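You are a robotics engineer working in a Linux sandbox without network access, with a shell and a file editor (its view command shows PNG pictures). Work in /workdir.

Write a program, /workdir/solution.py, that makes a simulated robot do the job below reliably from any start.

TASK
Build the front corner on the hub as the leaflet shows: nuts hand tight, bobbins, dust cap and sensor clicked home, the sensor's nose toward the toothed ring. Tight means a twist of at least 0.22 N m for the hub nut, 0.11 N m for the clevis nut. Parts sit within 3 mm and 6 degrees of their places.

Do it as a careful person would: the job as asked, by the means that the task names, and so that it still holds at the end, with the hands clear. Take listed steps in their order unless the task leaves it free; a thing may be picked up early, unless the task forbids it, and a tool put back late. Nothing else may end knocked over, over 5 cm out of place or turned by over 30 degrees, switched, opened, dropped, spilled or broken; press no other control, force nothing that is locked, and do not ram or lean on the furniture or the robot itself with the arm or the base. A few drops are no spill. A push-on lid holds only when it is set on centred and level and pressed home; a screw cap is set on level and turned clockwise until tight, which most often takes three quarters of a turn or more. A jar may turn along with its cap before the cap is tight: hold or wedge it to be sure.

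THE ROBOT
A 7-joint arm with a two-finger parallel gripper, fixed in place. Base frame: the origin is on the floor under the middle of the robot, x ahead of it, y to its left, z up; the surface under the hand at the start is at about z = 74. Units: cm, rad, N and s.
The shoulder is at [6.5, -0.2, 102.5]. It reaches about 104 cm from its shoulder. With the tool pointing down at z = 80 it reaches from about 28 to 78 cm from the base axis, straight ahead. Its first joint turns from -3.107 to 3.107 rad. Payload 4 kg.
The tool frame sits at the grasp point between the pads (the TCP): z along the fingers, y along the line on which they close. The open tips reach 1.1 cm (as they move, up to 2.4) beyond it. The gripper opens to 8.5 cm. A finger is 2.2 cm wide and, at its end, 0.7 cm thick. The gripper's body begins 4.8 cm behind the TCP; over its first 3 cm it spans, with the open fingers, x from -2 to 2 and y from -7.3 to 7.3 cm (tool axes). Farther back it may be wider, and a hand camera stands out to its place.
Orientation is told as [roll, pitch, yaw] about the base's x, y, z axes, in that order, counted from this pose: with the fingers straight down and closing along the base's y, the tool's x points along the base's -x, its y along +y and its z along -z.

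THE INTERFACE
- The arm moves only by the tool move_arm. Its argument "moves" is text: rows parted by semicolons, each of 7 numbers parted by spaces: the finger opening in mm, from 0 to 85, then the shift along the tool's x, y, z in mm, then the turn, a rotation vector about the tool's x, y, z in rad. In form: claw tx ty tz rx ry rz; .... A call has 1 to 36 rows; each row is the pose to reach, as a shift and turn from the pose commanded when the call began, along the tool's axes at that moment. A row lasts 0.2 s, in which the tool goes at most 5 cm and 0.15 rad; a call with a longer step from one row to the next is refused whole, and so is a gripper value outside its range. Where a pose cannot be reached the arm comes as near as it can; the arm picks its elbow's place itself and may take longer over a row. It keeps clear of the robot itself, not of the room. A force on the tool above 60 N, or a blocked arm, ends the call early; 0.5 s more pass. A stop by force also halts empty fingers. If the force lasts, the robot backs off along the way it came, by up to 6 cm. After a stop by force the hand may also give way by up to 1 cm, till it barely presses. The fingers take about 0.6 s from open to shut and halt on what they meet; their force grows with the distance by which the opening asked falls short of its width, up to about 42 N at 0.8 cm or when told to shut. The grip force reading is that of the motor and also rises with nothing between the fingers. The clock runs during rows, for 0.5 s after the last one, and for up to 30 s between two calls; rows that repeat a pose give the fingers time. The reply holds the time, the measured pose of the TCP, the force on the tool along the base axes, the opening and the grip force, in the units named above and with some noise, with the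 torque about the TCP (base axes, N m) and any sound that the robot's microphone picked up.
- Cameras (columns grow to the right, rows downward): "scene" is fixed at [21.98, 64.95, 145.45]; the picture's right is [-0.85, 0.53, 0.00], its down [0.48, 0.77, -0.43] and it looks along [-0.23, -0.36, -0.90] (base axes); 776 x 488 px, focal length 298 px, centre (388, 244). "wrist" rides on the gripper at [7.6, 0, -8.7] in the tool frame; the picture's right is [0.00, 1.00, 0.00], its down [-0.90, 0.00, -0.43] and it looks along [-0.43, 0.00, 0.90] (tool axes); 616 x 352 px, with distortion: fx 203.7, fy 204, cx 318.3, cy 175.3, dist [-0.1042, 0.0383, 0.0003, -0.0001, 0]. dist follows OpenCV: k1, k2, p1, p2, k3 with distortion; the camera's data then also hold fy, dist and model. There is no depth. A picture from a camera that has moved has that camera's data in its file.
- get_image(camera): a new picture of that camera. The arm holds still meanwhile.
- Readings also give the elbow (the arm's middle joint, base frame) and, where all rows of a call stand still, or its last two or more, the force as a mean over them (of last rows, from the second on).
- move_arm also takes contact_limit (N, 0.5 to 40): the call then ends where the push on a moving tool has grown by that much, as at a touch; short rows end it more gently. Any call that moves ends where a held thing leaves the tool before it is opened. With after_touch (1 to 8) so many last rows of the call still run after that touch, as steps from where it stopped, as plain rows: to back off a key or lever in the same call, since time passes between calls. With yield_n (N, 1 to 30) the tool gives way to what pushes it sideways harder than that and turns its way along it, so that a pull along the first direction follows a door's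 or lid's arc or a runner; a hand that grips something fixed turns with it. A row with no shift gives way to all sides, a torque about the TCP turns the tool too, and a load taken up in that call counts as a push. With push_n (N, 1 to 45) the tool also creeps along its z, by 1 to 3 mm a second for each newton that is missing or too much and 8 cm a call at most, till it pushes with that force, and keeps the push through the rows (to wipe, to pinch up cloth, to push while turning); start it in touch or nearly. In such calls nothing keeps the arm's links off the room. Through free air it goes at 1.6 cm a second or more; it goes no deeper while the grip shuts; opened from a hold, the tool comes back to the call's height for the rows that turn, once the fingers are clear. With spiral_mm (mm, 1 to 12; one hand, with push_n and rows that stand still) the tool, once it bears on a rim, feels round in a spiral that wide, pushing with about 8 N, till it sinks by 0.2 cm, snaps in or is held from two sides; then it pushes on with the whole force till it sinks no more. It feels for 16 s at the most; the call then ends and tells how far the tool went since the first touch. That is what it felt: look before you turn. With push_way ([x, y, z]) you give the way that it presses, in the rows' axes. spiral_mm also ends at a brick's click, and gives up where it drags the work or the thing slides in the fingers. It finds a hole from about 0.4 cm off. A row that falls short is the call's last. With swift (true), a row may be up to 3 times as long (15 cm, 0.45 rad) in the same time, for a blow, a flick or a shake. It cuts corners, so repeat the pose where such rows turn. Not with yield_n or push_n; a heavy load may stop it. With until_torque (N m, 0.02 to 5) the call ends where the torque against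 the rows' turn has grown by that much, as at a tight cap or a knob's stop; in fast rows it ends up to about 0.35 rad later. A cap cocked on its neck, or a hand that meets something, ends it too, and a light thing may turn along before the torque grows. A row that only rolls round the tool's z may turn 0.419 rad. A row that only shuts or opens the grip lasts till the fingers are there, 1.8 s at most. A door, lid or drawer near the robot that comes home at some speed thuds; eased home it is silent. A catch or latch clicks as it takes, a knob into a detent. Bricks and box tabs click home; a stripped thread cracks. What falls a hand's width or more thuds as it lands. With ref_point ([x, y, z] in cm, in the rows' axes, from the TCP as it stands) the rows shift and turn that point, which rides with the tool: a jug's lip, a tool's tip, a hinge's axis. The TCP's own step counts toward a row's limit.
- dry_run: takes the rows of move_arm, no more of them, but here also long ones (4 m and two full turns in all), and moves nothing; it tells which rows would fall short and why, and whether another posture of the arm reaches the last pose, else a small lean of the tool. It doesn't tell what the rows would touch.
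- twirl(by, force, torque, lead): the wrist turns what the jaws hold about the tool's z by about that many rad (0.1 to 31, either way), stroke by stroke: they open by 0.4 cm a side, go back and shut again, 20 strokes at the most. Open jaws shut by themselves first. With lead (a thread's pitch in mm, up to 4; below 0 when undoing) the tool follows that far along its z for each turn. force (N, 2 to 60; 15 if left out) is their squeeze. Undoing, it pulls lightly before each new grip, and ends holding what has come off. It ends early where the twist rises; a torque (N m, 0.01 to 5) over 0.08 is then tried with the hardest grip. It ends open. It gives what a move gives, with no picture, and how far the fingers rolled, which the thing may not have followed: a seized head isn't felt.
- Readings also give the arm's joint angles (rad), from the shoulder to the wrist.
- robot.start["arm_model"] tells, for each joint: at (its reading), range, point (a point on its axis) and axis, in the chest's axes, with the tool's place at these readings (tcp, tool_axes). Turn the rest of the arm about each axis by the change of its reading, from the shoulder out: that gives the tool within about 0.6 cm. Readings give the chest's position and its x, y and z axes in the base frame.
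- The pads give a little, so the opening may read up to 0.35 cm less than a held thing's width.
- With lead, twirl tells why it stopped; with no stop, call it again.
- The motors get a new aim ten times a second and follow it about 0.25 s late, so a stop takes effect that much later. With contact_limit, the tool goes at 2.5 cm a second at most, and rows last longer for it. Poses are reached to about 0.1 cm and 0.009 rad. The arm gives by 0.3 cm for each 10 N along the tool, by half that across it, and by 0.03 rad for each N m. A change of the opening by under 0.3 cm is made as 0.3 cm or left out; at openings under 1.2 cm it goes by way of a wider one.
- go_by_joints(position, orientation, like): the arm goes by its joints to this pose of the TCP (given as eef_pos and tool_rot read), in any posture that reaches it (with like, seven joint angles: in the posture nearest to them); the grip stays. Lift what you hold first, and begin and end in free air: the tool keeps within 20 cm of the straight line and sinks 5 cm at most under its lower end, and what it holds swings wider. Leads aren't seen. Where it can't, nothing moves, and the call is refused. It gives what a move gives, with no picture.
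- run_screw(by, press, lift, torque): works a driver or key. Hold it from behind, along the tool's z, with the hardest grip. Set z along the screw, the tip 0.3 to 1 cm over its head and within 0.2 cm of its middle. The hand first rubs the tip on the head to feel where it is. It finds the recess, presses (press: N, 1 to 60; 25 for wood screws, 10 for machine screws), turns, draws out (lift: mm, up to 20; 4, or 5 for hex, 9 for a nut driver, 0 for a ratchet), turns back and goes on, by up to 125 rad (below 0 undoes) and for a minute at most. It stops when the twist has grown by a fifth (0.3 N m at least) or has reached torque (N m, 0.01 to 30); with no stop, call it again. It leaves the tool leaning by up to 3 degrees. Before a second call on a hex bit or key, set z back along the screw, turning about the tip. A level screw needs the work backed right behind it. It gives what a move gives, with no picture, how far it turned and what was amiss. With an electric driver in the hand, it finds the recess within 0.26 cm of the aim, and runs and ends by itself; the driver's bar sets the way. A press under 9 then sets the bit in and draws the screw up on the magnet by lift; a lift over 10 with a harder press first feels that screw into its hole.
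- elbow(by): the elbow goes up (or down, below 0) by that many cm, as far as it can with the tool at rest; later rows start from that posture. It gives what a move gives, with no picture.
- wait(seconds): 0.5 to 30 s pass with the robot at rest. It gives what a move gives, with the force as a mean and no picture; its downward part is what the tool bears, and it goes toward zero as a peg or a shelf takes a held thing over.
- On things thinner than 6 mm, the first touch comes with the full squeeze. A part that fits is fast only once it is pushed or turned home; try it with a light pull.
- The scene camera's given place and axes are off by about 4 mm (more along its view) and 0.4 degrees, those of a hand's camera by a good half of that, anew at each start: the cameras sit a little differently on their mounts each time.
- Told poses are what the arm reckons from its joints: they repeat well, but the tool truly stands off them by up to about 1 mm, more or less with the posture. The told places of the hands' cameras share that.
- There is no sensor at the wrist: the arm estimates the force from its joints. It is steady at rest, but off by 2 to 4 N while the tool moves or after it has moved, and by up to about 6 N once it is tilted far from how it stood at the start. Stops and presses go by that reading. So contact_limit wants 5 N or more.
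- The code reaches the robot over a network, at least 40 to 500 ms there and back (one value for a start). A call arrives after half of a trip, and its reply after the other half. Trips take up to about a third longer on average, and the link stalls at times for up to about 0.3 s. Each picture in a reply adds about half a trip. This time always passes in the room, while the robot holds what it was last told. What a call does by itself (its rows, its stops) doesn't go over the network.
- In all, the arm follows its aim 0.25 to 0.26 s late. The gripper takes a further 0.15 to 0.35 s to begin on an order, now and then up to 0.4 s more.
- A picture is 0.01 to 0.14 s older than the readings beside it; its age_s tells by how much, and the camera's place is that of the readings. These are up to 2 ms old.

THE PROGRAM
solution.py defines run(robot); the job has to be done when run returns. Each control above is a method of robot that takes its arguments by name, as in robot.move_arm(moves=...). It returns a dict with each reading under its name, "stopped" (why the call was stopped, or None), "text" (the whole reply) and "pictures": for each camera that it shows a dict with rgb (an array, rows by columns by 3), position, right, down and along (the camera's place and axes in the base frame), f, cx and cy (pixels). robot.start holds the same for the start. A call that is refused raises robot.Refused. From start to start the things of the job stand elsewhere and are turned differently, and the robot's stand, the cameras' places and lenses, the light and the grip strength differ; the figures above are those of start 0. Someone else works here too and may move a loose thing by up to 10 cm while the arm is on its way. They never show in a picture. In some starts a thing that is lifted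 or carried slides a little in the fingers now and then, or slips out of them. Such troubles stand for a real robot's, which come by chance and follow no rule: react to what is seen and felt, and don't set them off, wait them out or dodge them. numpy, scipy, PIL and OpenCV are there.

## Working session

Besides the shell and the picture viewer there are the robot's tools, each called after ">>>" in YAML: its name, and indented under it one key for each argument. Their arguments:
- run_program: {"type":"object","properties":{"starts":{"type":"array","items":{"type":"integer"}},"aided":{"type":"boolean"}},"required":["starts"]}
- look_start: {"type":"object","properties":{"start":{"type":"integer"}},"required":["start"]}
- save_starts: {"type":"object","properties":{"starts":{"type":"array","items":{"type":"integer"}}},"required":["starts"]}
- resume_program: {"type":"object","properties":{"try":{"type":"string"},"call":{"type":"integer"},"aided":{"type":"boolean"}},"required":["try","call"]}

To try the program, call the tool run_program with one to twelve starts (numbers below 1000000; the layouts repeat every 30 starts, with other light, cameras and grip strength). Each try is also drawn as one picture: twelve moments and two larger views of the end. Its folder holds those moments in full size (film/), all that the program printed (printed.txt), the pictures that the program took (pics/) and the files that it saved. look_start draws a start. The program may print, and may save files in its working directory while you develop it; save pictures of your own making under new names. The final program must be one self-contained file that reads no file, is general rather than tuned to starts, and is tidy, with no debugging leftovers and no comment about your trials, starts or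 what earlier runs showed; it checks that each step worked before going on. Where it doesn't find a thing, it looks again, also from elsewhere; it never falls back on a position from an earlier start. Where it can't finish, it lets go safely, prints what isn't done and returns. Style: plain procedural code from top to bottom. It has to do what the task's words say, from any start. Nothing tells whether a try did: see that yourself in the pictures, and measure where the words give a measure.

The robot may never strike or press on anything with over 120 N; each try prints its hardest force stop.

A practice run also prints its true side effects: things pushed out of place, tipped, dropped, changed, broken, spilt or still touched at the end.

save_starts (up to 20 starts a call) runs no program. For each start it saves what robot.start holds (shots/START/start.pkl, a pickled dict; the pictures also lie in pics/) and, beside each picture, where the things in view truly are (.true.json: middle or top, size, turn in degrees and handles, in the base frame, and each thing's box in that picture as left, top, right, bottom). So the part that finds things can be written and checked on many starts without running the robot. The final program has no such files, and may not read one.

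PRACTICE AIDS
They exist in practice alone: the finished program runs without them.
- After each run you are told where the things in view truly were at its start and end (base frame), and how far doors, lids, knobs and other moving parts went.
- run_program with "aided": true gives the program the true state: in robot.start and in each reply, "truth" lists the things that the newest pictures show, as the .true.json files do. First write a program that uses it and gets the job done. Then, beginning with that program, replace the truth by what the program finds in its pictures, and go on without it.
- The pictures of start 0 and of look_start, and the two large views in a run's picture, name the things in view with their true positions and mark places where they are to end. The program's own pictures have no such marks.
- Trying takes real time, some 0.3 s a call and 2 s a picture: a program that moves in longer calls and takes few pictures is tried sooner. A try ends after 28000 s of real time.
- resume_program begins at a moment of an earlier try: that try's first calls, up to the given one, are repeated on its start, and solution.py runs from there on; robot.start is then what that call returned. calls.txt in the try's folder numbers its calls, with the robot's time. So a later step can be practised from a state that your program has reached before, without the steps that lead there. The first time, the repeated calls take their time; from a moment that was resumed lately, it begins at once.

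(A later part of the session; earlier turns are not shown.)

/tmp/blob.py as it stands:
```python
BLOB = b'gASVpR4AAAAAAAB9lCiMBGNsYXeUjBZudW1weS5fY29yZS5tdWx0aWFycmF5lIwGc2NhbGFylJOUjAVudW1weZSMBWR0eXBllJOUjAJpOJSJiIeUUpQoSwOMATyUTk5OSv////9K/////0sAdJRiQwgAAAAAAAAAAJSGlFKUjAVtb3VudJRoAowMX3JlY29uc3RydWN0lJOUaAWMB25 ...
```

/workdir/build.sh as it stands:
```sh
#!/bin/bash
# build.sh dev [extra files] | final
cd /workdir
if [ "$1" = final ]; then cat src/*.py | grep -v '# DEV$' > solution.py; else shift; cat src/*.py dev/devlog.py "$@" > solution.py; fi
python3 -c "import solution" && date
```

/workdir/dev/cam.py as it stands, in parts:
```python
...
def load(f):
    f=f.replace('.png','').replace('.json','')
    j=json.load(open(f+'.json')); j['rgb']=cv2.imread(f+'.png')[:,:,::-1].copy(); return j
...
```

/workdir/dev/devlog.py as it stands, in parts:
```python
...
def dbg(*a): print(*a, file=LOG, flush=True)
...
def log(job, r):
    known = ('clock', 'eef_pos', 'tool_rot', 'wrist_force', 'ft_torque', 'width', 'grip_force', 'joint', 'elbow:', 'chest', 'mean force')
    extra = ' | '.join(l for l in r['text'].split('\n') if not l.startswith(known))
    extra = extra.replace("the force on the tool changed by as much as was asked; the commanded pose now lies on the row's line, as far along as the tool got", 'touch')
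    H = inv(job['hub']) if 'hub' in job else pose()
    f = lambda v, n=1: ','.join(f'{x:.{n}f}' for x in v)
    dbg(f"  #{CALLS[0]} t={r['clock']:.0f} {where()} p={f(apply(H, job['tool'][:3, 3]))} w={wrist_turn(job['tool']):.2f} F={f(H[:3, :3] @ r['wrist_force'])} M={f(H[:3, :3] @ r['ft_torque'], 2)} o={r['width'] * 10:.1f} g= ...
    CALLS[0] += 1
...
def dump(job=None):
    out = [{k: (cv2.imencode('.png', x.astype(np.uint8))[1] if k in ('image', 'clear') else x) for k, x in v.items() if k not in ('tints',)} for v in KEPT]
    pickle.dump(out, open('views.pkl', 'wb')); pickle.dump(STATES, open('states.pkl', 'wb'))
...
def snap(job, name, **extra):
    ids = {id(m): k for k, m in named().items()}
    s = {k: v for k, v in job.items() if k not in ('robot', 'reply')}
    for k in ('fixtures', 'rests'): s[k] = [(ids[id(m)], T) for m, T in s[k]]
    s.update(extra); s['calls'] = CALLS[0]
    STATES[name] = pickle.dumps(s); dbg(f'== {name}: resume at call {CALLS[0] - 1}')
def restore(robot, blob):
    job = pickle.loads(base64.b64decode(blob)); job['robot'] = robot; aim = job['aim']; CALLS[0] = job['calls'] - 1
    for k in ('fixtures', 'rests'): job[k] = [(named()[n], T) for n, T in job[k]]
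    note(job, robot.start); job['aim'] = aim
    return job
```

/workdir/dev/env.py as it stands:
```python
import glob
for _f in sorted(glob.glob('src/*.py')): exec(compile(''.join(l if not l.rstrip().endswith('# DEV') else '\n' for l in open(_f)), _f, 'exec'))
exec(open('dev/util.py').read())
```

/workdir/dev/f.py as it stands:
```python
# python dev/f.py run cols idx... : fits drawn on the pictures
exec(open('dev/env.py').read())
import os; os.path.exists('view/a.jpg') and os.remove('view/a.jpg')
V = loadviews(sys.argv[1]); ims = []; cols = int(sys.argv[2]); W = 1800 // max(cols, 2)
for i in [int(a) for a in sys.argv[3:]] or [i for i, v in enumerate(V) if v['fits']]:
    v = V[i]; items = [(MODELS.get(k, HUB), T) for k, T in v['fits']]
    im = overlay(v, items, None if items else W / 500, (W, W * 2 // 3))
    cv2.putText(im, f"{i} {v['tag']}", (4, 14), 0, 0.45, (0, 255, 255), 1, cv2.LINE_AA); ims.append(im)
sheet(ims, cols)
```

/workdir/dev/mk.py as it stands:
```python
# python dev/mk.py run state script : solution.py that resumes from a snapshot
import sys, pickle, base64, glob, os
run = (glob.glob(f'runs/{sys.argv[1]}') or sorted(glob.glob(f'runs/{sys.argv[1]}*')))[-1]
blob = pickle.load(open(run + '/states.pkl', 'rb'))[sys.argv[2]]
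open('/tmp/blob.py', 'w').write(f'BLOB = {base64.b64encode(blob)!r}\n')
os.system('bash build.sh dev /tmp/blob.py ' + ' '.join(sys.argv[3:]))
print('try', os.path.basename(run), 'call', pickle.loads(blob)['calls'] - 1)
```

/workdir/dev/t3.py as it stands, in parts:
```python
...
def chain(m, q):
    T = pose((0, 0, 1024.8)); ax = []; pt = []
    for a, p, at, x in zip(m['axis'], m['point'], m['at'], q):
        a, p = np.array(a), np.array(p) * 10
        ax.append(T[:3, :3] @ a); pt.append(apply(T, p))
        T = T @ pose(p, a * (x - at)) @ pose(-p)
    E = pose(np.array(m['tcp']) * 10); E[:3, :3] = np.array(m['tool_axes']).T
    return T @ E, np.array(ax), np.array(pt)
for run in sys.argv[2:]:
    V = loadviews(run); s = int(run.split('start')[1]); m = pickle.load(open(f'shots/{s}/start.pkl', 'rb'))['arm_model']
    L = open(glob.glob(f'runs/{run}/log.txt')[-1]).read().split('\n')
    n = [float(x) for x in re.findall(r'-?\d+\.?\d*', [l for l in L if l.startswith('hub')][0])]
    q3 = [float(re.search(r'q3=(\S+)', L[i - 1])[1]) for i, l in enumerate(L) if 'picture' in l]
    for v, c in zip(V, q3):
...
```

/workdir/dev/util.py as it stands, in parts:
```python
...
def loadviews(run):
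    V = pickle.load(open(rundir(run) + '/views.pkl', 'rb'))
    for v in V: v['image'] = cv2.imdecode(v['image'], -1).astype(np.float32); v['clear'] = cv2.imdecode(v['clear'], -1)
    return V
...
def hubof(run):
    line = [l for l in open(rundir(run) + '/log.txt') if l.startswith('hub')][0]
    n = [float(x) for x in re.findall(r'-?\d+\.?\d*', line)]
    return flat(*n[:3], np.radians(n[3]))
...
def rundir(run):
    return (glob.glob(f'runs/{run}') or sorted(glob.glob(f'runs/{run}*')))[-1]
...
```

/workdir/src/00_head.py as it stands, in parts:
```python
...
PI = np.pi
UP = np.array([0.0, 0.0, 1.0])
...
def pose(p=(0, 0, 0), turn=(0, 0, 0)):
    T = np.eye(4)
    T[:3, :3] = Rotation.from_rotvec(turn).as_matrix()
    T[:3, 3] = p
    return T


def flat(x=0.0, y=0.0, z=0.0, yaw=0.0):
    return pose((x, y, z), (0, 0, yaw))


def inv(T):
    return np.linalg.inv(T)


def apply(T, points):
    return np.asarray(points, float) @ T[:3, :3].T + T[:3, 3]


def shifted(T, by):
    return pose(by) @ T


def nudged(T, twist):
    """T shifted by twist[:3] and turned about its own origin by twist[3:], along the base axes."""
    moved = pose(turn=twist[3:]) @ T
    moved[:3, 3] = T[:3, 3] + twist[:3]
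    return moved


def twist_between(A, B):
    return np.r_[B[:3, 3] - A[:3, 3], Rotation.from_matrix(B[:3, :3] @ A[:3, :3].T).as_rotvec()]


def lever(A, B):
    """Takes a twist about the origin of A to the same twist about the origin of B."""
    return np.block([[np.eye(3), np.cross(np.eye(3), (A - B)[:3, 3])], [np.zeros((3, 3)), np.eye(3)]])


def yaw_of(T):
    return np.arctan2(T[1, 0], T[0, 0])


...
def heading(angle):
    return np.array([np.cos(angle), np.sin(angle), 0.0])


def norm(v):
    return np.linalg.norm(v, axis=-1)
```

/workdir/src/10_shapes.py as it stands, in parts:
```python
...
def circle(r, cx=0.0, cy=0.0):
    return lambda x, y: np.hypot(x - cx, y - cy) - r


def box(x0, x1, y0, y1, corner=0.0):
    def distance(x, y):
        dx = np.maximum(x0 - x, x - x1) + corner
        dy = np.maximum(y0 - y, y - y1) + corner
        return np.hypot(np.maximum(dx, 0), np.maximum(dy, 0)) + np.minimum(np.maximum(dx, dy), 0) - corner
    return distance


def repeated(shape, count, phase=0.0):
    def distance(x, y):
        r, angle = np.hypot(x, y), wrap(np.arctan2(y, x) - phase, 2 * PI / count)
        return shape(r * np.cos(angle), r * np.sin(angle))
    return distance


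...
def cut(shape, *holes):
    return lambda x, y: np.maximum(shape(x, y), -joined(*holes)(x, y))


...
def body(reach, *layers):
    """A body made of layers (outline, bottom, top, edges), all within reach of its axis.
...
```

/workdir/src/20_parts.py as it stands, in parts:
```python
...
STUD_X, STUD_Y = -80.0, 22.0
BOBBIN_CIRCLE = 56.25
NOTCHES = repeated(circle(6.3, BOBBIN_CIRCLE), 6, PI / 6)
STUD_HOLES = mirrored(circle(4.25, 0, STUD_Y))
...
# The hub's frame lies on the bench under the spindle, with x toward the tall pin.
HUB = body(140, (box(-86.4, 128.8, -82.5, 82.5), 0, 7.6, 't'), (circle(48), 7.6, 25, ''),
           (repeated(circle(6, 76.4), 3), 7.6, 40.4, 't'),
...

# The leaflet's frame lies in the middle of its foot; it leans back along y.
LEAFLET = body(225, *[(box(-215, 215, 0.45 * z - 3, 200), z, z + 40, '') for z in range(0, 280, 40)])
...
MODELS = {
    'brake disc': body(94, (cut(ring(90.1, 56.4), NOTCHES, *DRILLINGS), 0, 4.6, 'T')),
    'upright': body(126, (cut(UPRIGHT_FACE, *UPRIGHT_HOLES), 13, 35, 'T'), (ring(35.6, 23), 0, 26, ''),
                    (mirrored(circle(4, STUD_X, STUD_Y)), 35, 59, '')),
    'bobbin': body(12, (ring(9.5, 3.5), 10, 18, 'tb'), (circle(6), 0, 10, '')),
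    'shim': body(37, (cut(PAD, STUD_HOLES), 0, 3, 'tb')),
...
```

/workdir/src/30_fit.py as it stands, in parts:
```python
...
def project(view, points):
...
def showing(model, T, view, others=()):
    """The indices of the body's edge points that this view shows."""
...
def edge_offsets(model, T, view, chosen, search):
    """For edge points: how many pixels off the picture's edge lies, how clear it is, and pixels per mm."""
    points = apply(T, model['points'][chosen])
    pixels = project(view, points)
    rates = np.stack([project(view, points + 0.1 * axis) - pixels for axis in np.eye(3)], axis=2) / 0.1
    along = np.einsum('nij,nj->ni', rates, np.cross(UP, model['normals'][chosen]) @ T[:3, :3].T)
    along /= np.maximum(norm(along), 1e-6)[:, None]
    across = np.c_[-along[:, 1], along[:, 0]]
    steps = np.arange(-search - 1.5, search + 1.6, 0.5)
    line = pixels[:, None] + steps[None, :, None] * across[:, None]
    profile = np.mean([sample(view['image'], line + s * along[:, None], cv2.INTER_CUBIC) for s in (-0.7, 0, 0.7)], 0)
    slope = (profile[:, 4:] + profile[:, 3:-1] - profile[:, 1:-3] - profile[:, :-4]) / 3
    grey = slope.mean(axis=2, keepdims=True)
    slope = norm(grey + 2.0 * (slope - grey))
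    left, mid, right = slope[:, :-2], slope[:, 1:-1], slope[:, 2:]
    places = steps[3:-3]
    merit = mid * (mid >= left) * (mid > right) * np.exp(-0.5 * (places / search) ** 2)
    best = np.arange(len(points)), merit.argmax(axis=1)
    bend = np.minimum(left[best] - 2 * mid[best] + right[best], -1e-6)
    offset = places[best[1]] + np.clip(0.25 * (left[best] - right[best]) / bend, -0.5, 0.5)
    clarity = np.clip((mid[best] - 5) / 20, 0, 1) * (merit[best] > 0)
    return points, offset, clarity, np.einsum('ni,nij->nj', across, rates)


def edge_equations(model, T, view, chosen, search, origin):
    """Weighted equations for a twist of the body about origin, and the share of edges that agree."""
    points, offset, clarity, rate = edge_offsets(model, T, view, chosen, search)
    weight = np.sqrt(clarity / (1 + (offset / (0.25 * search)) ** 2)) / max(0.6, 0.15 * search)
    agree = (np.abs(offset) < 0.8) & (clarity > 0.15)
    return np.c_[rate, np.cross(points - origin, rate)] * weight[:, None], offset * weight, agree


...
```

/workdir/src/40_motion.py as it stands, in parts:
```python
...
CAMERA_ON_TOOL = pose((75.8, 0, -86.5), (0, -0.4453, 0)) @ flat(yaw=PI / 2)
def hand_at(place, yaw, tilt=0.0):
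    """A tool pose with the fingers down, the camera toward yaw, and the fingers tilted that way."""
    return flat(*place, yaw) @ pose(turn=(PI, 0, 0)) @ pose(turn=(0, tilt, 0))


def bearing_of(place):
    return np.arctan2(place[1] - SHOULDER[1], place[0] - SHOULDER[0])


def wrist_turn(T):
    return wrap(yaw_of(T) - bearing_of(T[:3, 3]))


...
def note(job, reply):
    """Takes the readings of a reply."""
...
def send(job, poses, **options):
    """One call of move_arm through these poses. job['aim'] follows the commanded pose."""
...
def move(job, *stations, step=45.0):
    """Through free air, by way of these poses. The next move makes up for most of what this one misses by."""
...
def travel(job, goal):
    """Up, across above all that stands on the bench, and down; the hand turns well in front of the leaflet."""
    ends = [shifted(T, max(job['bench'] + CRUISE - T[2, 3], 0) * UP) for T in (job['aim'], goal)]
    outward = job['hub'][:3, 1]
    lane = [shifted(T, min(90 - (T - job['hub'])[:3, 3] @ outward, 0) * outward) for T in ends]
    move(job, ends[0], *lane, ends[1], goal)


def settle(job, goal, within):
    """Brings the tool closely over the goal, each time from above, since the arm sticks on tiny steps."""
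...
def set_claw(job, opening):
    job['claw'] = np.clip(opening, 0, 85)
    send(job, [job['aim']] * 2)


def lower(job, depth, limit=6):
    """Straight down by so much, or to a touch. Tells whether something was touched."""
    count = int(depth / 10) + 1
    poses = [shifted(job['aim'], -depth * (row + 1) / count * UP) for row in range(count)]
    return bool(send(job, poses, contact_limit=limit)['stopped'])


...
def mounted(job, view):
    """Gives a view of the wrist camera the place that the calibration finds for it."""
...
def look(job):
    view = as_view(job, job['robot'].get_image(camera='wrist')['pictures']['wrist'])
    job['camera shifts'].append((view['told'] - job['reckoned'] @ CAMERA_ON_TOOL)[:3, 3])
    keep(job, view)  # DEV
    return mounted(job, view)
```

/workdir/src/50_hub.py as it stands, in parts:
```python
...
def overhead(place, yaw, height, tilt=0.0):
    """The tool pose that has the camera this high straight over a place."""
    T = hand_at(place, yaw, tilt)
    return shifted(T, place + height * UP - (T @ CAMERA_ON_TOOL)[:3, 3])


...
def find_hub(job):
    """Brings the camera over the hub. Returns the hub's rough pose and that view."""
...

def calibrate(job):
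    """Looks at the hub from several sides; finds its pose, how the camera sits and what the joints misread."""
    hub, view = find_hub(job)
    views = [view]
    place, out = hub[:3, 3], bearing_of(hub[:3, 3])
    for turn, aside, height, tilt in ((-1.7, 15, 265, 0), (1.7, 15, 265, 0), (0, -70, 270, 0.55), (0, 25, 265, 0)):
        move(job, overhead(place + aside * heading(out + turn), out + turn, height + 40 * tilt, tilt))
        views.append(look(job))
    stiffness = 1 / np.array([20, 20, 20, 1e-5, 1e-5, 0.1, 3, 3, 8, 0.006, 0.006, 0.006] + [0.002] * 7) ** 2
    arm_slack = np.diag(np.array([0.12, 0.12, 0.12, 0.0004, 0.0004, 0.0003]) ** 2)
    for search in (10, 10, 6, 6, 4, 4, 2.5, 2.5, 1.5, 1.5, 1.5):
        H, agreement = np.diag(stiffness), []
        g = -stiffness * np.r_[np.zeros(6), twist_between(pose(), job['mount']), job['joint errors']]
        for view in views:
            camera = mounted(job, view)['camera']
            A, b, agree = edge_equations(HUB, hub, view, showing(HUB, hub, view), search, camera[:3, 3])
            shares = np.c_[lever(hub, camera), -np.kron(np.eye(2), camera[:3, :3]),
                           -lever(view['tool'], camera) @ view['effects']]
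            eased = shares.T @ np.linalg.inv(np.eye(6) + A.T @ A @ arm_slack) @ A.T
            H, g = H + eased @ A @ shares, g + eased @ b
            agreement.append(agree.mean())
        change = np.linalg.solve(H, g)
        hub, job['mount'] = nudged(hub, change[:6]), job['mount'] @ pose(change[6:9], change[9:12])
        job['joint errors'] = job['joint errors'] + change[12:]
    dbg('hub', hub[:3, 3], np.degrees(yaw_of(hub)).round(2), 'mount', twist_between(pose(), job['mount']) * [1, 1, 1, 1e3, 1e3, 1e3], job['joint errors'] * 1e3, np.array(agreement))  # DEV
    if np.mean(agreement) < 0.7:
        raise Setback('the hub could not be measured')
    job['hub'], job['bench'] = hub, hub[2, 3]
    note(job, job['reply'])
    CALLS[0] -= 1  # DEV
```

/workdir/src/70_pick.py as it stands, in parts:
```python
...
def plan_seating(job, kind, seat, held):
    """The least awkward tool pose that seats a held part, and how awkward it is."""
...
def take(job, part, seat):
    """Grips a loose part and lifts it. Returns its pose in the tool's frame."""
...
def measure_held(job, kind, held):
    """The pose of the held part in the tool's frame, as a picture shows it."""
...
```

View /workdir/view/a.jpg

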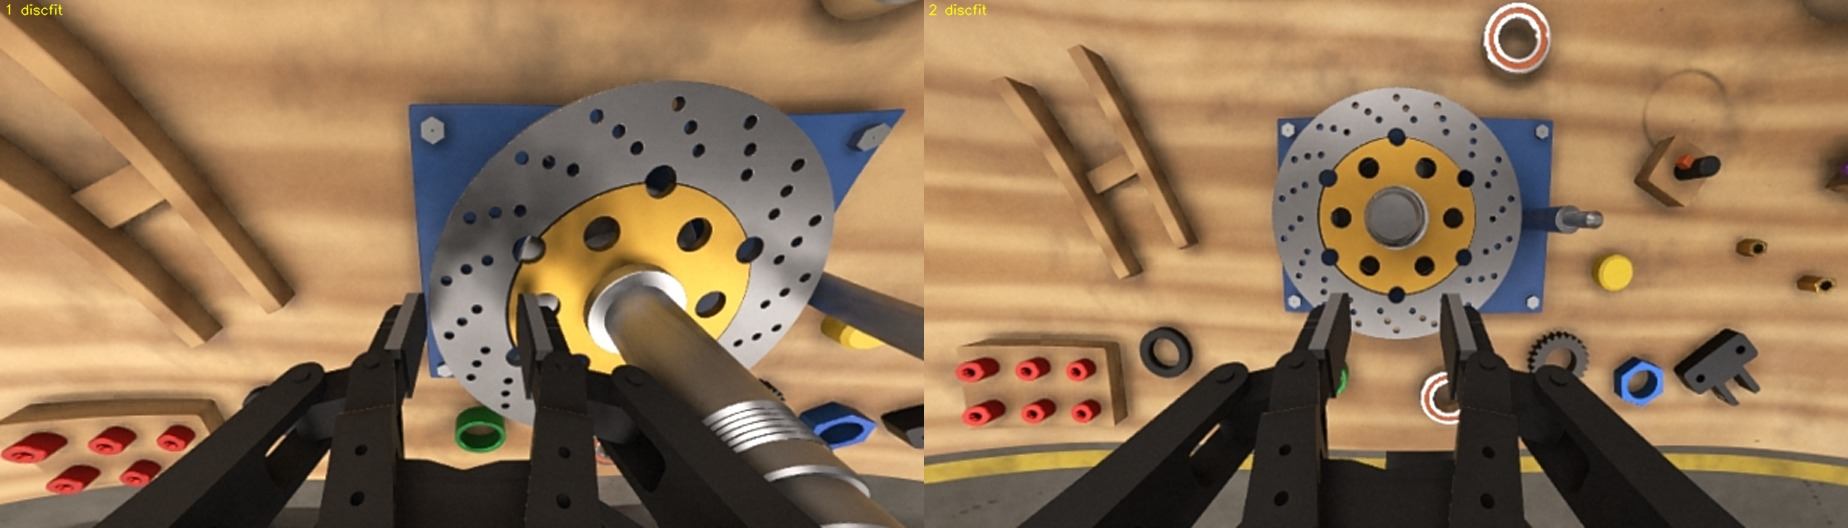

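```bash
cd /workdir; cat > dev/hubdims.py <<'EOF'
exec(open('dev/t3.py').read().split('for run in')[0])
D = dict(x0=-86.4, x1=128.8, y=82.5, zp=7.6, pr=6, pR=76.4, pz=40.4, r=55.9, nR=56.25, nr=6.3, hr=7.4, hR=40.2, z=45.6, zb=42.5, f=0., k1=0., cx=0., cy=0.)
def layers(d): return [(box(d['x0'], d['x1'], -d['y'], d['y']), 0, d['zp'], 't'), (circle(48), d['zp'], 25, ''), (repeated(circle(d['pr'], d['pR']), 3), d['zp'], d['pz'], 't'),
    (cut(circle(d['r']), repeated(circle(d['nr'], d['nR']), 6, PI / 6), repeated(circle(d['hr'], d['hR']), 6)), d['zb'], d['z'], 't'),
    (circle(22), 47, 53, ''), (circle(15), 52, 125, ''), (circle(12), 125, 135, ''), (circle(9, 110), 7.6, 74, ''), (circle(4.7, 110), 74, 104, '')]
R = []
for run in SURVEYS:
    V = loadviews(run); s = int(run.split('start')[1]); m = pickle.load(open(f'shots/{s}/start.pkl', 'rb'))['arm_model']
    L = open(rundir(run) + '/log.txt').read().split('\n')
    q3 = [float(re.search(r'q3=(\S+)', L[i - 1])[1]) for i, l in enumerate(L) if 'picture' in l]
    for v, c in zip(V, q3):
        f = lambda x: twist_between(chain(m, np.insert(x, 2, c))[0], v['tool']) * [1, 1, 1, 300, 300, 300]
        q = np.insert(least_squares(f, [bearing_of(v['tool'][:3, 3]), .4, 1.5, 0, 1.2, wrist_turn(v['tool'])]).x, 2, c)
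        v['base'] = v['tool'] @ CAMERA_ON_TOOL; _, ax, pt = chain(m, q); v['J'] = np.r_[np.cross(ax, v['base'][:3, 3] - pt).T, ax.T]
        v['lens'] = v['focal'], np.array(v['dist']), v['centre']
    R.append([V, hubof(run), inv(V[0]['base']) @ V[0]['camera'], np.zeros(7)])
def lens(v, d): return dict(v, focal=v['lens'][0] * (1 + d['f'] / 100), dist=v['lens'][1] + [d['k1'] / 100, 0, 0, 0, 0], centre=v['lens'][2] + [d['cx'], d['cy']])
keys = [k for k in D if k not in ('zb', 'zp') + tuple(sys.argv[1:])]; n = len(keys)
stiff = 1 / np.array([20, 20, 20, 1e-5, 1e-5, 0.1, 3, 3, 8, 0.006, 0.006, 0.006] + [0.002] * 7) ** 2
slack = np.diag(np.array([0.1, 0.1, 0.1, 0.0004, 0.0004, 0.0003]) ** 2)
for search in (2.5, 2.5, 1.5, 1.5, 1.5, 1.5):
    M = body(140, *layers(D)); HH, gg = np.eye(n) * 0.1, np.zeros(n); back = []; res = []
    for r in R:
        V, hub, mount, dq = r
        H = np.zeros((19 + n, 19 + n)); H[:19, :19] = np.diag(stiff); g = np.r_[-stiff * np.r_[np.zeros(6), twist_between(pose(), mount), dq], np.zeros(n)]
        for v in V:
            camera = v['camera'] = nudged(v['base'], v['J'] @ dq) @ mount; w = lens(v, D); ch = showing(M, hub, w)
            A, b, agree = edge_equations(M, hub, w, ch, search, camera[:3, 3]); P = M['points'][ch]; li = M['layer'][ch]; cols = []
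            W = apply(hub, P); px = project(w, W); rates = np.stack([project(w, W + 0.1 * a) - px for a in np.eye(3)], 2) / 0.1
            for k in keys:
                d = dict(D); d[k] += 0.02; mv = np.zeros((len(P), 3))
                for j, (l0, l1) in enumerate(zip(layers(D), layers(d))):
                    s = li == j; mv[s] = -(l1[0](*P[s, :2].T) - l0[0](*P[s, :2].T))[:, None] * M['normals'][ch][s] + (l1[2] - l0[2]) * UP
                mv = mv @ hub[:3, :3].T
                if k in ('f', 'k1', 'cx', 'cy'): mv = np.einsum('nij,nj->ni', np.linalg.pinv(rates), project(lens(v, d), W) - px)
                cols.append((A[:, :3] * mv).sum(1) / 0.02)
            F = np.c_[A @ np.c_[lever(hub, camera), -np.kron(np.eye(2), camera[:3, :3]), -v['J']], np.array(cols).T]
            K = np.linalg.inv(np.linalg.inv(slack) + A.T @ A); FA = F.T @ A
            H += F.T @ F - FA @ K @ FA.T; g += F.T @ b - FA @ K @ A.T @ b
            res.append(norm(np.linalg.lstsq(A[:, :2], b, rcond=None)[0]))
        Hi = np.linalg.inv(H[:19, :19]); HH += H[19:, 19:] - H[19:, :19] @ Hi @ H[:19, 19:]; gg += g[19:] - H[19:, :19] @ Hi @ g[:19]; back.append((Hi, H[:19, 19:], g[:19]))
    x = np.linalg.solve(HH, gg)
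    for k, dx in zip(keys, x): D[k] += dx
    for r, (Hi, B, g) in zip(R, back):
        c = Hi @ (g - B @ x); r[1:] = nudged(r[1], c[:6]), r[2] @ pose(c[6:9], c[9:12]), r[3] + c[12:]
print({k: round(float(v), 2) for k, v in D.items()}); print(np.reshape(res, (-1, 11)).mean(0))
print(np.array([[*r[1][:3, 3], np.degrees(yaw_of(r[1]))] for r in R]).T); print(np.mean([r[3] for r in R], 0) * 1e3, np.mean([twist_between(pose(), r[2]) for r in R], 0) * [1, 1, 1, 1e3, 1e3, 1e3])
EOF
export OMP_NUM_THREADS=1 OPENBLAS_NUM_THREADS=1; python3 dev/hubdims.py > /tmp/a & python3 dev/hubdims.py f k1 cx cy > /tmp/b; wait; cat /tmp/a /tmp/b
```

```text
{'x0': -86.03, 'x1': 127.97, 'y': 82.02, 'zp': 7.6, 'pr': 6.05, 'pR': 76.01, 'pz': 40.08, 'r': 55.6, 'nR': 56.27, 'nr': 6.35, 'hr': 7.34, 'hR': 39.99, 'z': 45.32, 'zb': 42.5, 'f': 0.2, 'k1': 0.03, 'cx': 0.1, 'cy': 0.23}
[0.15 0.06 0.05 0.1  0.11 0.13 0.18 0.16 0.14 0.18 0.21]
[[374.42 374.98 409.09 410.35 530.34 481.06 515.75 530.12 410.45 529.97 630.26 481.44 680.11]
 [445.78 374.71 410.96 480.81  49.51 480.76 446.4   50.51 481.01  49.81  -0.73 409.98 100.42]
 [740.76 740.7  740.04 740.85 740.77 741.18 741.49 740.79 741.03 741.33 741.34 741.15 742.04]
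 [-44.93 -45.02 -44.87 -45.03 -90.04 -44.99 -44.92 -89.95 -44.98 -90.02 -90.07 -45.05 -89.9 ]]
[ 0.   -0.46  0.3   0.01 -0.31 -0.34  0.13] [-0.47 -0.05 -0.72  1.05  0.71 -0.87]
{'x0': -85.92, 'x1': 127.85, 'y': 81.93, 'zp': 7.6, 'pr': 6.02, 'pR': 75.95, 'pz': 39.97, 'r': 55.54, 'nR': 56.21, 'nr': 6.34, 'hr': 7.34, 'hR': 39.96, 'z': 45.18, 'zb': 42.5, 'f': 0.0, 'k1': 0.0, 'cx': 0.0, 'cy': 0.0}
[0.17 0.06 0.05 0.11 0.1  0.13 0.22 0.16 0.12 0.27 0.2 ]
[[374.32 375.   408.88 410.28 530.19 481.29 515.67 530.15 410.56 529.98 630.18 481.48 680.06]
 [445.74 374.51 411.03 480.61  49.57 480.29 446.29  50.67 480.81  50.04  -0.47 409.82 100.16]
 [740.79 740.9  739.81 740.84 741.   741.01 741.37 740.72 741.05 741.36 741.36 741.03 741.96]
 [-44.92 -45.02 -44.85 -45.03 -90.03 -45.01 -44.92 -89.92 -45.   -89.99 -90.   -45.05 -89.93]]
[ 0.   -0.09  0.26  0.08 -0.23 -0.38  0.13] [-0.51 -0.17  0.02  1.92  0.42 -0.89]
```

```bash
cd /workdir && python3 - <<'EOF'
s = open('src/20_parts.py').read()
a, b = s.index('HUB = body'), s.index("# The leaflet's frame")
s = s[:a] + '''HUB = body(140, (box(-86, 127.9, -82, 82), 0, 8.6, 't'), (circle(48), 8.6, 25, ''),
           (repeated(circle(6, 76), 3), 8.6, 41, 't'),
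           (cut(circle(55.55), NOTCHES, repeated(circle(7.35, 40), 6)), 42.5, 46.2, 't'),
           (circle(22), 47, 53, ''), (circle(15), 53, 125, ''), (circle(12), 125, 135, ''),
           (circle(9, 110), 8.6, 75, ''), (circle(4.7, 110), 75, 105, ''))

''' + s[b:]
s = s.replace('circle(6.3, BOBBIN_CIRCLE)', 'circle(6.35, BOBBIN_CIRCLE)').replace('BOBBIN_CIRCLE = 56.25', 'BOBBIN_CIRCLE = 56.1')
open('src/20_parts.py', 'w').write(s)
s = open('src/50_hub.py').read()
a, b = s.index('def calibrate'), s.index("    stiffness = 1 / np.array([20")
s = s[:a] + '''def circle_hub(job):
    """Finds the hub and looks at it from several sides."""
    job['hub'], view = find_hub(job)
    views = [view]
    place, out = job['hub'][:3, 3], bearing_of(job['hub'][:3, 3])
    for turn, aside, height, tilt in ((-1.7, 15, 265, 0), (1.7, 15, 265, 0), (0, -70, 290, 0.55), (0, 25, 265, 0)):
        move(job, overhead(place + aside * heading(out + turn), out + turn, height, tilt))
        views.append(look(job))
    return views


def calibrate(job, views):
    """From views of the hub: its pose, how the camera sits on its mount and what the joints misread."""
    hub = job['hub']
''' + s[b:]
s = s.replace("    note(job, job['reply'])\n", "    for view in views:\n        mounted(job, view)\n    note(job, job['reply'])\n")
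open('src/50_hub.py', 'w').write(s)
EOF
cat > dev/e11.py <<'EOF'
def run(robot):
    job = restore(robot, BLOB); K = 'bobbin'
    try:
        job['fixtures'].append((MODELS['brake disc'], job['disc']))
        for k in range(2):
            part = [p for p in job['loose'] if p['kind'] == K][0]
            seat = job['hub'] @ flat(yaw=PI / 6 + k * PI) @ flat(BOBBIN_CIRCLE, 0, 37)
            held = take(job, part, seat)
            tool = plan_seating(job, K, seat, held)[1]
            travel(job, shifted(tool, 25 * UP))
            held = measure_held(job, K, held)
            snap(job, f'hover{k}', held=held)
            tool = shifted(tool, (seat - tool @ held)[:3, 3])
            settle(job, shifted(tool, 13 * UP), 0.35)
            dbg('seated tool', apply(inv(job['hub']), tool[:3, 3]))
            lower(job, 16)
            for f in (10, 20, 35, 45):
                send(job, [job['aim']] * 5, push_n=f)
            send(job, [job['aim']] * 3)
            measure_held(job, K, held)
            set_claw(job, 27)
            move(job, shifted(job['aim'], 40 * UP))
            look(job)
        snap(job, 'two')
    finally:
        dump()
EOF
python3 dev/mk.py 015 disc dev/e11.py
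```

```text
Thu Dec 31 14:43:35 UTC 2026
try 015_start0 call 74
```

>>> resume_program:
  try: "015_start0"
  call: 74

```text
start 0: the program ran to its end; ended at 199 s after 50 calls; force stops 0; side effects: none; picture: runs/016_start0/film.png
truly, at the start (base frame, cm): floating brake disc middle [22.6, 65.4, 75.8], turned -20.0 degrees; seal ring middle [12.8, 51.4, 74.4], turned -176.0 degrees; wheel bearing middle [29.4, 29.7, 74.6], turned -55.0 degrees; bearing spacer middle [22.8, 39.1, 74.7], turned 105.0 degrees; front upright middle [75.8, 32.1, 76.9], turned -79.0 degrees; wheel bearing middle [54.4, 48.0, 74.6], turned -110.0 degrees; toothed speed ring middle [38.9, 24.8, 74.5], turned -76.0 degrees; camber shim middle [68.6, 19.1, 75.3], turned 21.0 degrees; ball joint clevis middle [49.6, 12.0, 74.6], turned 87.0 degrees; drive bobbin middle [-2.0, 58.9, 75.4], turned -47.0 degrees; drive bobbin middle [0.9, 55.9, 75.4], turned -47.0 degrees; drive bobbin middle [3.8, 52.8, 75.4], turned -47.0 degrees; drive bobbin middle [1.1, 61.8, 75.4], turned -47.0 degrees; drive bobbin middle [4.0, 58.7, 75.4], turned -47.0 degrees; drive bobbin middle [6.8, 55.7, 75.4], turned -47.0 degrees; hub nut middle [43.1, 17.3, 74.6], turned -36.0 degrees
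truly, at the end (base frame, cm): floating brake disc middle [37.5, 44.6, 78.4], turned -45.0 degrees; seal ring middle [12.8, 51.4, 74.4], turned -176.0 degrees; wheel bearing middle [29.4, 29.7, 74.6], turned -55.0 degrees; bearing spacer middle [22.8, 39.1, 74.7], turned 105.0 degrees; front upright middle [75.8, 32.1, 76.9], turned -79.0 degrees; wheel bearing middle [54.4, 48.0, 74.6], turned -110.0 degrees; toothed speed ring middle [38.9, 24.8, 74.5], turned -76.0 degrees; camber shim middle [68.6, 19.1, 75.3], turned 21.0 degrees; ball joint clevis middle [49.6, 12.0, 74.6], turned 87.0 degrees; drive bobbin middle [32.1, 46.1, 78.7], turned -92.0 degrees; drive bobbin middle [42.9, 43.1, 78.8], turned -124.0 degrees; drive bobbin middle [3.8, 52.8, 75.4], turned -47.0 degrees; drive bobbin middle [1.1, 61.8, 75.4], turned -47.0 degrees; drive bobbin middle [4.0, 58.7, 75.4], turned -47.0 degrees; drive bobbin middle [6.8, 55.7, 75.4], turned -47.0 degrees; hub nut middle [43.1, 17.3, 74.6], turned -36.0 degrees
```

```bash
cd /workdir && ./L 016; python3 dev/f.py 016 4 0 2 3 4 5 7 8 9
```

```text
runs/016_start0
  #74 t=121 restore p=0.8,-46.8,160.1 w=-0.19 F=-1.3,-0.1,0.1 M=-0.17,-0.17,-0.06 o=38.7 g=0 q3=0.4 taken
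  #75 t=126 move<travel p=-339.2,-180.0,94.8 w=-0.09 F=0.4,-0.4,0.1 M=0.04,0.18,0.05 o=34.8 g=0 q3=0.1 
    close bobbin [(0.93, array([ 0.1 , -0.11, -0.49, -0.  , -0.  , -0.  ]))]
  #77 t=127 move<take p=-339.0,-178.8,64.7 w=-0.09 F=0.2,-0.5,-1.1 M=-0.16,0.09,0.03 o=34.8 g=0 q3=0.1 
  #78 t=129 move<take p=-339.5,-178.6,50.6 w=-0.10 F=-0.1,0.1,-0.9 M=-0.05,0.13,-0.07 o=34.8 g=0 q3=0.1 
  #79 t=131 move<take p=-338.8,-178.7,40.7 w=-0.09 F=0.0,0.1,-0.9 M=-0.13,0.01,-0.00 o=34.8 g=0 q3=0.1 
    miss [ 0.03 -0.25  0.5  -0.07  0.38  4.  ]
  #80 t=132 set_claw<take p=-338.8,-178.7,40.8 w=-0.09 F=0.1,0.2,-0.7 M=-0.14,0.01,-0.00 o=18.9 g=42 q3=0.1 
  #82 t=134 move<take p=-338.6,-178.4,65.5 w=-0.09 F=0.4,0.2,-2.7 M=-0.06,0.13,0.03 o=18.9 g=42 q3=0.1 
  #83 t=140 move<travel p=49.2,26.6,98.5 w=-0.60 F=-1.1,-1.8,0.2 M=0.10,0.03,-0.04 o=18.9 g=42 q3=0.4 
    held bobbin 0.86 [ -0.67  -0.06   0.37   0.83 -27.48   0.01] [-0.42 -0.06 36.91]
== hover0: resume at call 84
  #85 t=142 move<settle p=49.1,27.8,87.2 w=-0.60 F=-0.9,-0.6,0.8 M=0.03,-0.06,0.05 o=18.9 g=42 q3=0.4 
    miss [-0.21 -0.55  0.25  1.   -2.65 -1.18]
  #86 t=143 move<settle p=49.0,29.0,87.5 w=-0.60 F=-1.3,-1.0,0.2 M=0.04,-0.21,0.04 o=18.9 g=42 q3=0.4 
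    miss [ 0.49  0.35  0.55  1.   -2.64 -1.18]
  #87 t=145 move<settle p=48.6,27.9,86.7 w=-0.60 F=-1.6,-0.7,-0.0 M=0.04,-0.13,-0.05 o=18.9 g=42 q3=0.4 
    miss [-0.51 -0.15 -0.25 -5.14  0.87 -3.17]
  #88 t=146 move<settle p=48.5,28.7,87.4 w=-0.60 F=-1.7,-0.6,0.2 M=0.08,-0.10,0.02 o=18.9 g=41 q3=0.4 
    miss [-0.01  0.45  0.45 -5.13  0.87 -3.17]
  #89 t=147 move<settle p=49.2,28.1,87.0 w=-0.59 F=-1.4,-0.1,0.3 M=-0.08,-0.01,-0.00 o=18.9 g=42 q3=0.4 
    miss [-0.01 -0.45  0.05  2.83  2.01  3.81]
seated tool [48.86 28.38 73.91]
  #90 t=149 lower p=48.7,27.8,75.3 w=-0.59 F=-0.3,0.3,0.7 M=-0.13,0.04,0.03 o=18.9 g=41 q3=0.4 stopped in row 2: touch
  #91 t=150  p=48.5,28.1,75.1 w=-0.59 F=-0.4,-2.8,10.0 M=-0.20,0.01,0.03 o=18.9 g=42 q3=0.4 
  #92 t=152  p=48.5,28.3,74.9 w=-0.59 F=-0.1,-6.6,19.9 M=-0.30,0.03,0.03 o=18.9 g=42 q3=0.4 
  #93 t=153  p=48.8,29.4,70.9 w=-0.59 F=-0.2,-9.8,34.8 M=-0.57,-0.05,0.11 o=18.9 g=42 q3=0.4 
  #94 t=155  p=48.8,29.4,70.9 w=-0.59 F=-0.2,-13.9,46.0 M=-0.75,-0.14,0.14 o=18.9 g=42 q3=0.4 
  #95 t=156  p=48.9,29.5,70.9 w=-0.59 F=-0.0,-14.0,46.2 M=-0.71,-0.02,0.16 o=18.9 g=42 q3=0.4 
    held bobbin 0.36 [  0.9    0.76  -0.19  27.45 -11.35   0.71] [ 0.48  0.7  36.72]
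  #97 t=158 set_claw p=49.0,29.1,71.1 w=-0.59 F=-0.4,0.4,-0.2 M=-0.13,-0.08,0.04 o=27.3 g=0 q3=0.4 
  #98 t=160 move p=49.3,28.6,82.9 w=-0.59 F=-0.4,0.4,-1.1 M=-0.03,0.07,0.11 o=27.3 g=0 q3=0.4 
  #100 t=166 move<travel p=-381.8,-177.4,96.5 w=-0.40 F=-0.1,0.8,0.5 M=-0.16,0.05,-0.09 o=35.1 g=0 q3=0.2 
    close bobbin [(0.9, array([ 0.03,  0.04, -0.56, -0.  , -0.  , -0.  ]))]
  #102 t=167 move<take p=-381.8,-177.3,65.2 w=-0.39 F=-0.9,0.1,-0.4 M=-0.08,-0.12,-0.03 o=35.1 g=0 q3=0.2 
  #103 t=168 move<take p=-380.7,-177.2,50.8 w=-0.39 F=-1.3,-0.3,0.8 M=-0.14,-0.11,0.07 o=35.1 g=0 q3=0.2 
  #104 t=170 move<take p=-381.6,-177.3,40.1 w=-0.39 F=-0.7,0.6,0.9 M=-0.21,0.10,0.03 o=35.1 g=0 q3=0.2 
    miss [-0.45  0.21 -0.06  0.91  0.43  2.87]
  #105 t=172 set_claw<take p=-381.6,-177.3,40.3 w=-0.40 F=-1.0,0.6,1.2 M=-0.20,0.11,0.01 o=18.9 g=42 q3=0.2 
  #107 t=174 move<take p=-381.6,-176.6,65.4 w=-0.40 F=-0.0,-0.3,-1.5 M=-0.04,0.16,-0.02 o=18.9 g=42 q3=0.2 
  #108 t=180 move<travel p=-48.0,-27.3,98.9 w=-0.53 F=-0.8,0.2,1.1 M=-0.16,0.01,-0.05 o=18.9 g=42 q3=0.4 
    held bobbin 0.86 [ -0.18   0.16  -0.23   2.65 -24.55   0.02] [-0.29  0.16 35.85]
== hover1: resume at call 109
  #110 t=181 move<settle p=-49.8,-27.0,86.4 w=-0.53 F=-0.2,1.1,1.7 M=-0.21,0.07,-0.07 o=18.9 g=42 q3=0.4 
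    miss [-0.29  1.4   0.51 -4.37 -2.53  4.05]
  #111 t=183 move<settle p=-48.4,-28.2,85.6 w=-0.54 F=-0.1,0.6,1.3 M=-0.27,0.00,0.04 o=18.9 g=42 q3=0.4 
    miss [-0.09 -0.5  -0.29  1.08  4.04 -4.94]
  #112 t=184 move<settle p=-48.3,-27.4,86.5 w=-0.54 F=0.0,0.4,0.8 M=-0.27,0.10,0.12 o=18.9 g=41 q3=0.4 
    miss [ 0.51 -0.    0.61  1.09  4.04 -4.93]
  #113 t=185 move<settle p=-48.7,-28.4,85.8 w=-0.53 F=-0.3,0.4,0.5 M=-0.08,0.11,-0.03 o=18.9 g=42 q3=0.4 
    miss [-0.49 -0.4  -0.09 -4.38 -2.54  4.07]
  #114 t=187 move<settle p=-48.8,-27.2,85.8 w=-0.53 F=0.1,-0.8,0.2 M=0.13,0.05,-0.03 o=18.9 g=42 q3=0.4 
    miss [ 0.31  0.5  -0.09 -4.37 -2.54  4.07]
seated tool [-48.65 -27.76  72.85]
  #115 t=188 lower p=-48.4,-27.7,75.1 w=-0.53 F=-0.4,0.6,0.3 M=-0.11,0.09,-0.03 o=18.9 g=42 q3=0.4 stopped in row 2: touch
  #116 t=190  p=-48.5,-27.5,74.9 w=-0.53 F=0.6,-2.3,9.5 M=-0.18,0.07,-0.05 o=18.9 g=42 q3=0.4 
  #117 t=191  p=-48.4,-27.4,74.8 w=-0.53 F=1.5,-5.7,20.0 M=-0.28,0.04,-0.05 o=18.9 g=42 q3=0.4 
  #118 t=193  p=-48.3,-27.0,71.0 w=-0.53 F=2.7,-9.8,35.6 M=-0.64,0.13,-0.11 o=18.9 g=42 q3=0.4 heard: snap
  #119 t=194  p=-48.4,-27.0,70.9 w=-0.53 F=3.7,-13.3,45.6 M=-0.71,-0.19,-0.12 o=18.9 g=41 q3=0.4 
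  #120 t=195  p=-48.4,-27.0,70.9 w=-0.53 F=3.2,-13.2,45.5 M=-0.73,-0.15,-0.09 o=18.9 g=42 q3=0.4 
    held bobbin 0.46 [  0.48   1.62   0.23  53.51 -20.59   1.3 ] [ 0.19  1.77 36.08]
  #122 t=198 set_claw p=-48.6,-26.6,70.9 w=-0.53 F=-0.4,0.2,1.0 M=-0.19,0.08,-0.05 o=27.6 g=0 q3=0.4 
  #123 t=199 move p=-48.4,-27.5,86.8 w=-0.53 F=-0.6,0.4,-1.1 M=-0.03,-0.07,-0.03 o=27.6 g=0 q3=0.4 
== two: resume at call 124
```

View /workdir/view/a.jpg

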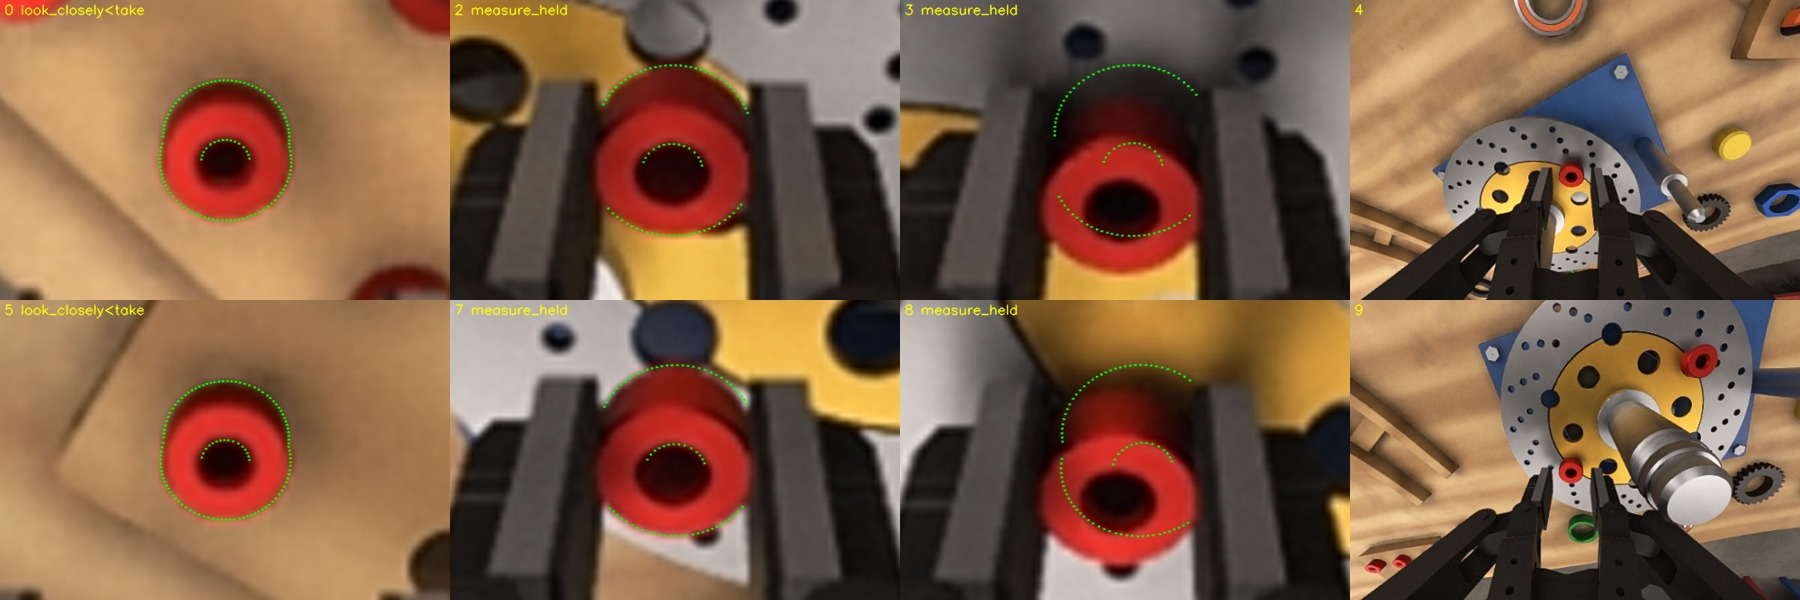

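```bash
cd /workdir && cat > dev/e12.py <<'EOF'
def run(robot):
    job = restore(robot, BLOB); K = 'bobbin'; H = job['hub']; out = yaw_of(H) + PI / 2 - 0.5
    def at(k, z): return hand_at((H @ flat(yaw=PI / 6 + k * PI) @ flat(BOBBIN_CIRCLE, 0, z))[:3, 3], out)
    def pull(k):
        job['claw'] = 30; travel(job, at(k, 90)); move(job, at(k, 73), step=8); set_claw(job, 0)
        send(job, [shifted(job['aim'], 3 * UP)] * 3); send(job, [shifted(job['aim'], -3 * UP)] * 3); set_claw(job, 30); move(job, at(k, 90))
    try:
        pull(1); pull(0)
        for k in range(2):
            job['claw'] = 0; travel(job, at(k, 90)); lower(job, 15)
            for f in (15, 25, 35, 45):
                send(job, [job['aim']] * 5, push_n=f)
            move(job, shifted(job['aim'], 40 * UP))
        move(job, at(1, 110))
        for name, rows in (('updown', (5, 5, 0, 0, 0)), ('slow', (3, 3, 2, 1, .5, 0, 0, 0))):
            A = job['aim']; res = []
            for i in range(14):
                G = shifted(A, max(i - 5, 0) * 0.2 * (H[:3, 0] + H[:3, 1]))
                send(job, [shifted(G, z * UP) for z in rows]); res.append(H[:3, :3].T @ (job['tool'] - G)[:3, 3])
            dbg('RES', name, '\n', np.array(res).T.round(1))
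    finally:
        dump()
EOF
python3 dev/mk.py 016 two dev/e12.py
```

```text
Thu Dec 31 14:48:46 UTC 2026
try 016_start0 call 124
```

>>> resume_program:
  try: "016_start0"
  call: 124

```text
start 0: the program ran to its end; ended at 301 s after 57 calls; force stops 0; side effects: none; picture: runs/017_start0/film.png
truly, at the start (base frame, cm): floating brake disc middle [22.6, 65.4, 75.8], turned -20.0 degrees; seal ring middle [12.8, 51.4, 74.4], turned -176.0 degrees; wheel bearing middle [29.4, 29.7, 74.6], turned -55.0 degrees; bearing spacer middle [22.8, 39.1, 74.7], turned 105.0 degrees; front upright middle [75.8, 32.1, 76.9], turned -79.0 degrees; wheel bearing middle [54.4, 48.0, 74.6], turned -110.0 degrees; toothed speed ring middle [38.9, 24.8, 74.5], turned -76.0 degrees; camber shim middle [68.6, 19.1, 75.3], turned 21.0 degrees; ball joint clevis middle [49.6, 12.0, 74.6], turned 87.0 degrees; drive bobbin middle [-2.0, 58.9, 75.4], turned -47.0 degrees; drive bobbin middle [0.9, 55.9, 75.4], turned -47.0 degrees; drive bobbin middle [3.8, 52.8, 75.4], turned -47.0 degrees; drive bobbin middle [1.1, 61.8, 75.4], turned -47.0 degrees; drive bobbin middle [4.0, 58.7, 75.4], turned -47.0 degrees; drive bobbin middle [6.8, 55.7, 75.4], turned -47.0 degrees; hub nut middle [43.1, 17.3, 74.6], turned -36.0 degrees
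truly, at the end (base frame, cm): floating brake disc middle [37.5, 44.6, 78.4], turned -45.0 degrees; seal ring middle [12.8, 51.4, 74.4], turned -176.0 degrees; wheel bearing middle [29.4, 29.7, 74.6], turned -55.0 degrees; bearing spacer middle [22.8, 39.1, 74.7], turned 105.0 degrees; front upright middle [75.8, 32.1, 76.9], turned -79.0 degrees; wheel bearing middle [54.4, 48.0, 74.6], turned -110.0 degrees; toothed speed ring middle [38.9, 24.8, 74.5], turned -76.0 degrees; camber shim middle [68.6, 19.1, 75.3], turned 21.0 degrees; ball joint clevis middle [49.6, 12.0, 74.6], turned 87.0 degrees; drive bobbin middle [32.1, 46.1, 78.7], turned -92.0 degrees; drive bobbin middle [42.9, 43.1, 78.7], turned -125.0 degrees; drive bobbin middle [3.8, 52.8, 75.4], turned -47.0 degrees; drive bobbin middle [1.1, 61.8, 75.4], turned -47.0 degrees; drive bobbin middle [4.0, 58.7, 75.4], turned -47.0 degrees; drive bobbin middle [6.8, 55.7, 75.4], turned -47.0 degrees; hub nut middle [43.1, 17.3, 74.6], turned -36.0 degrees
```

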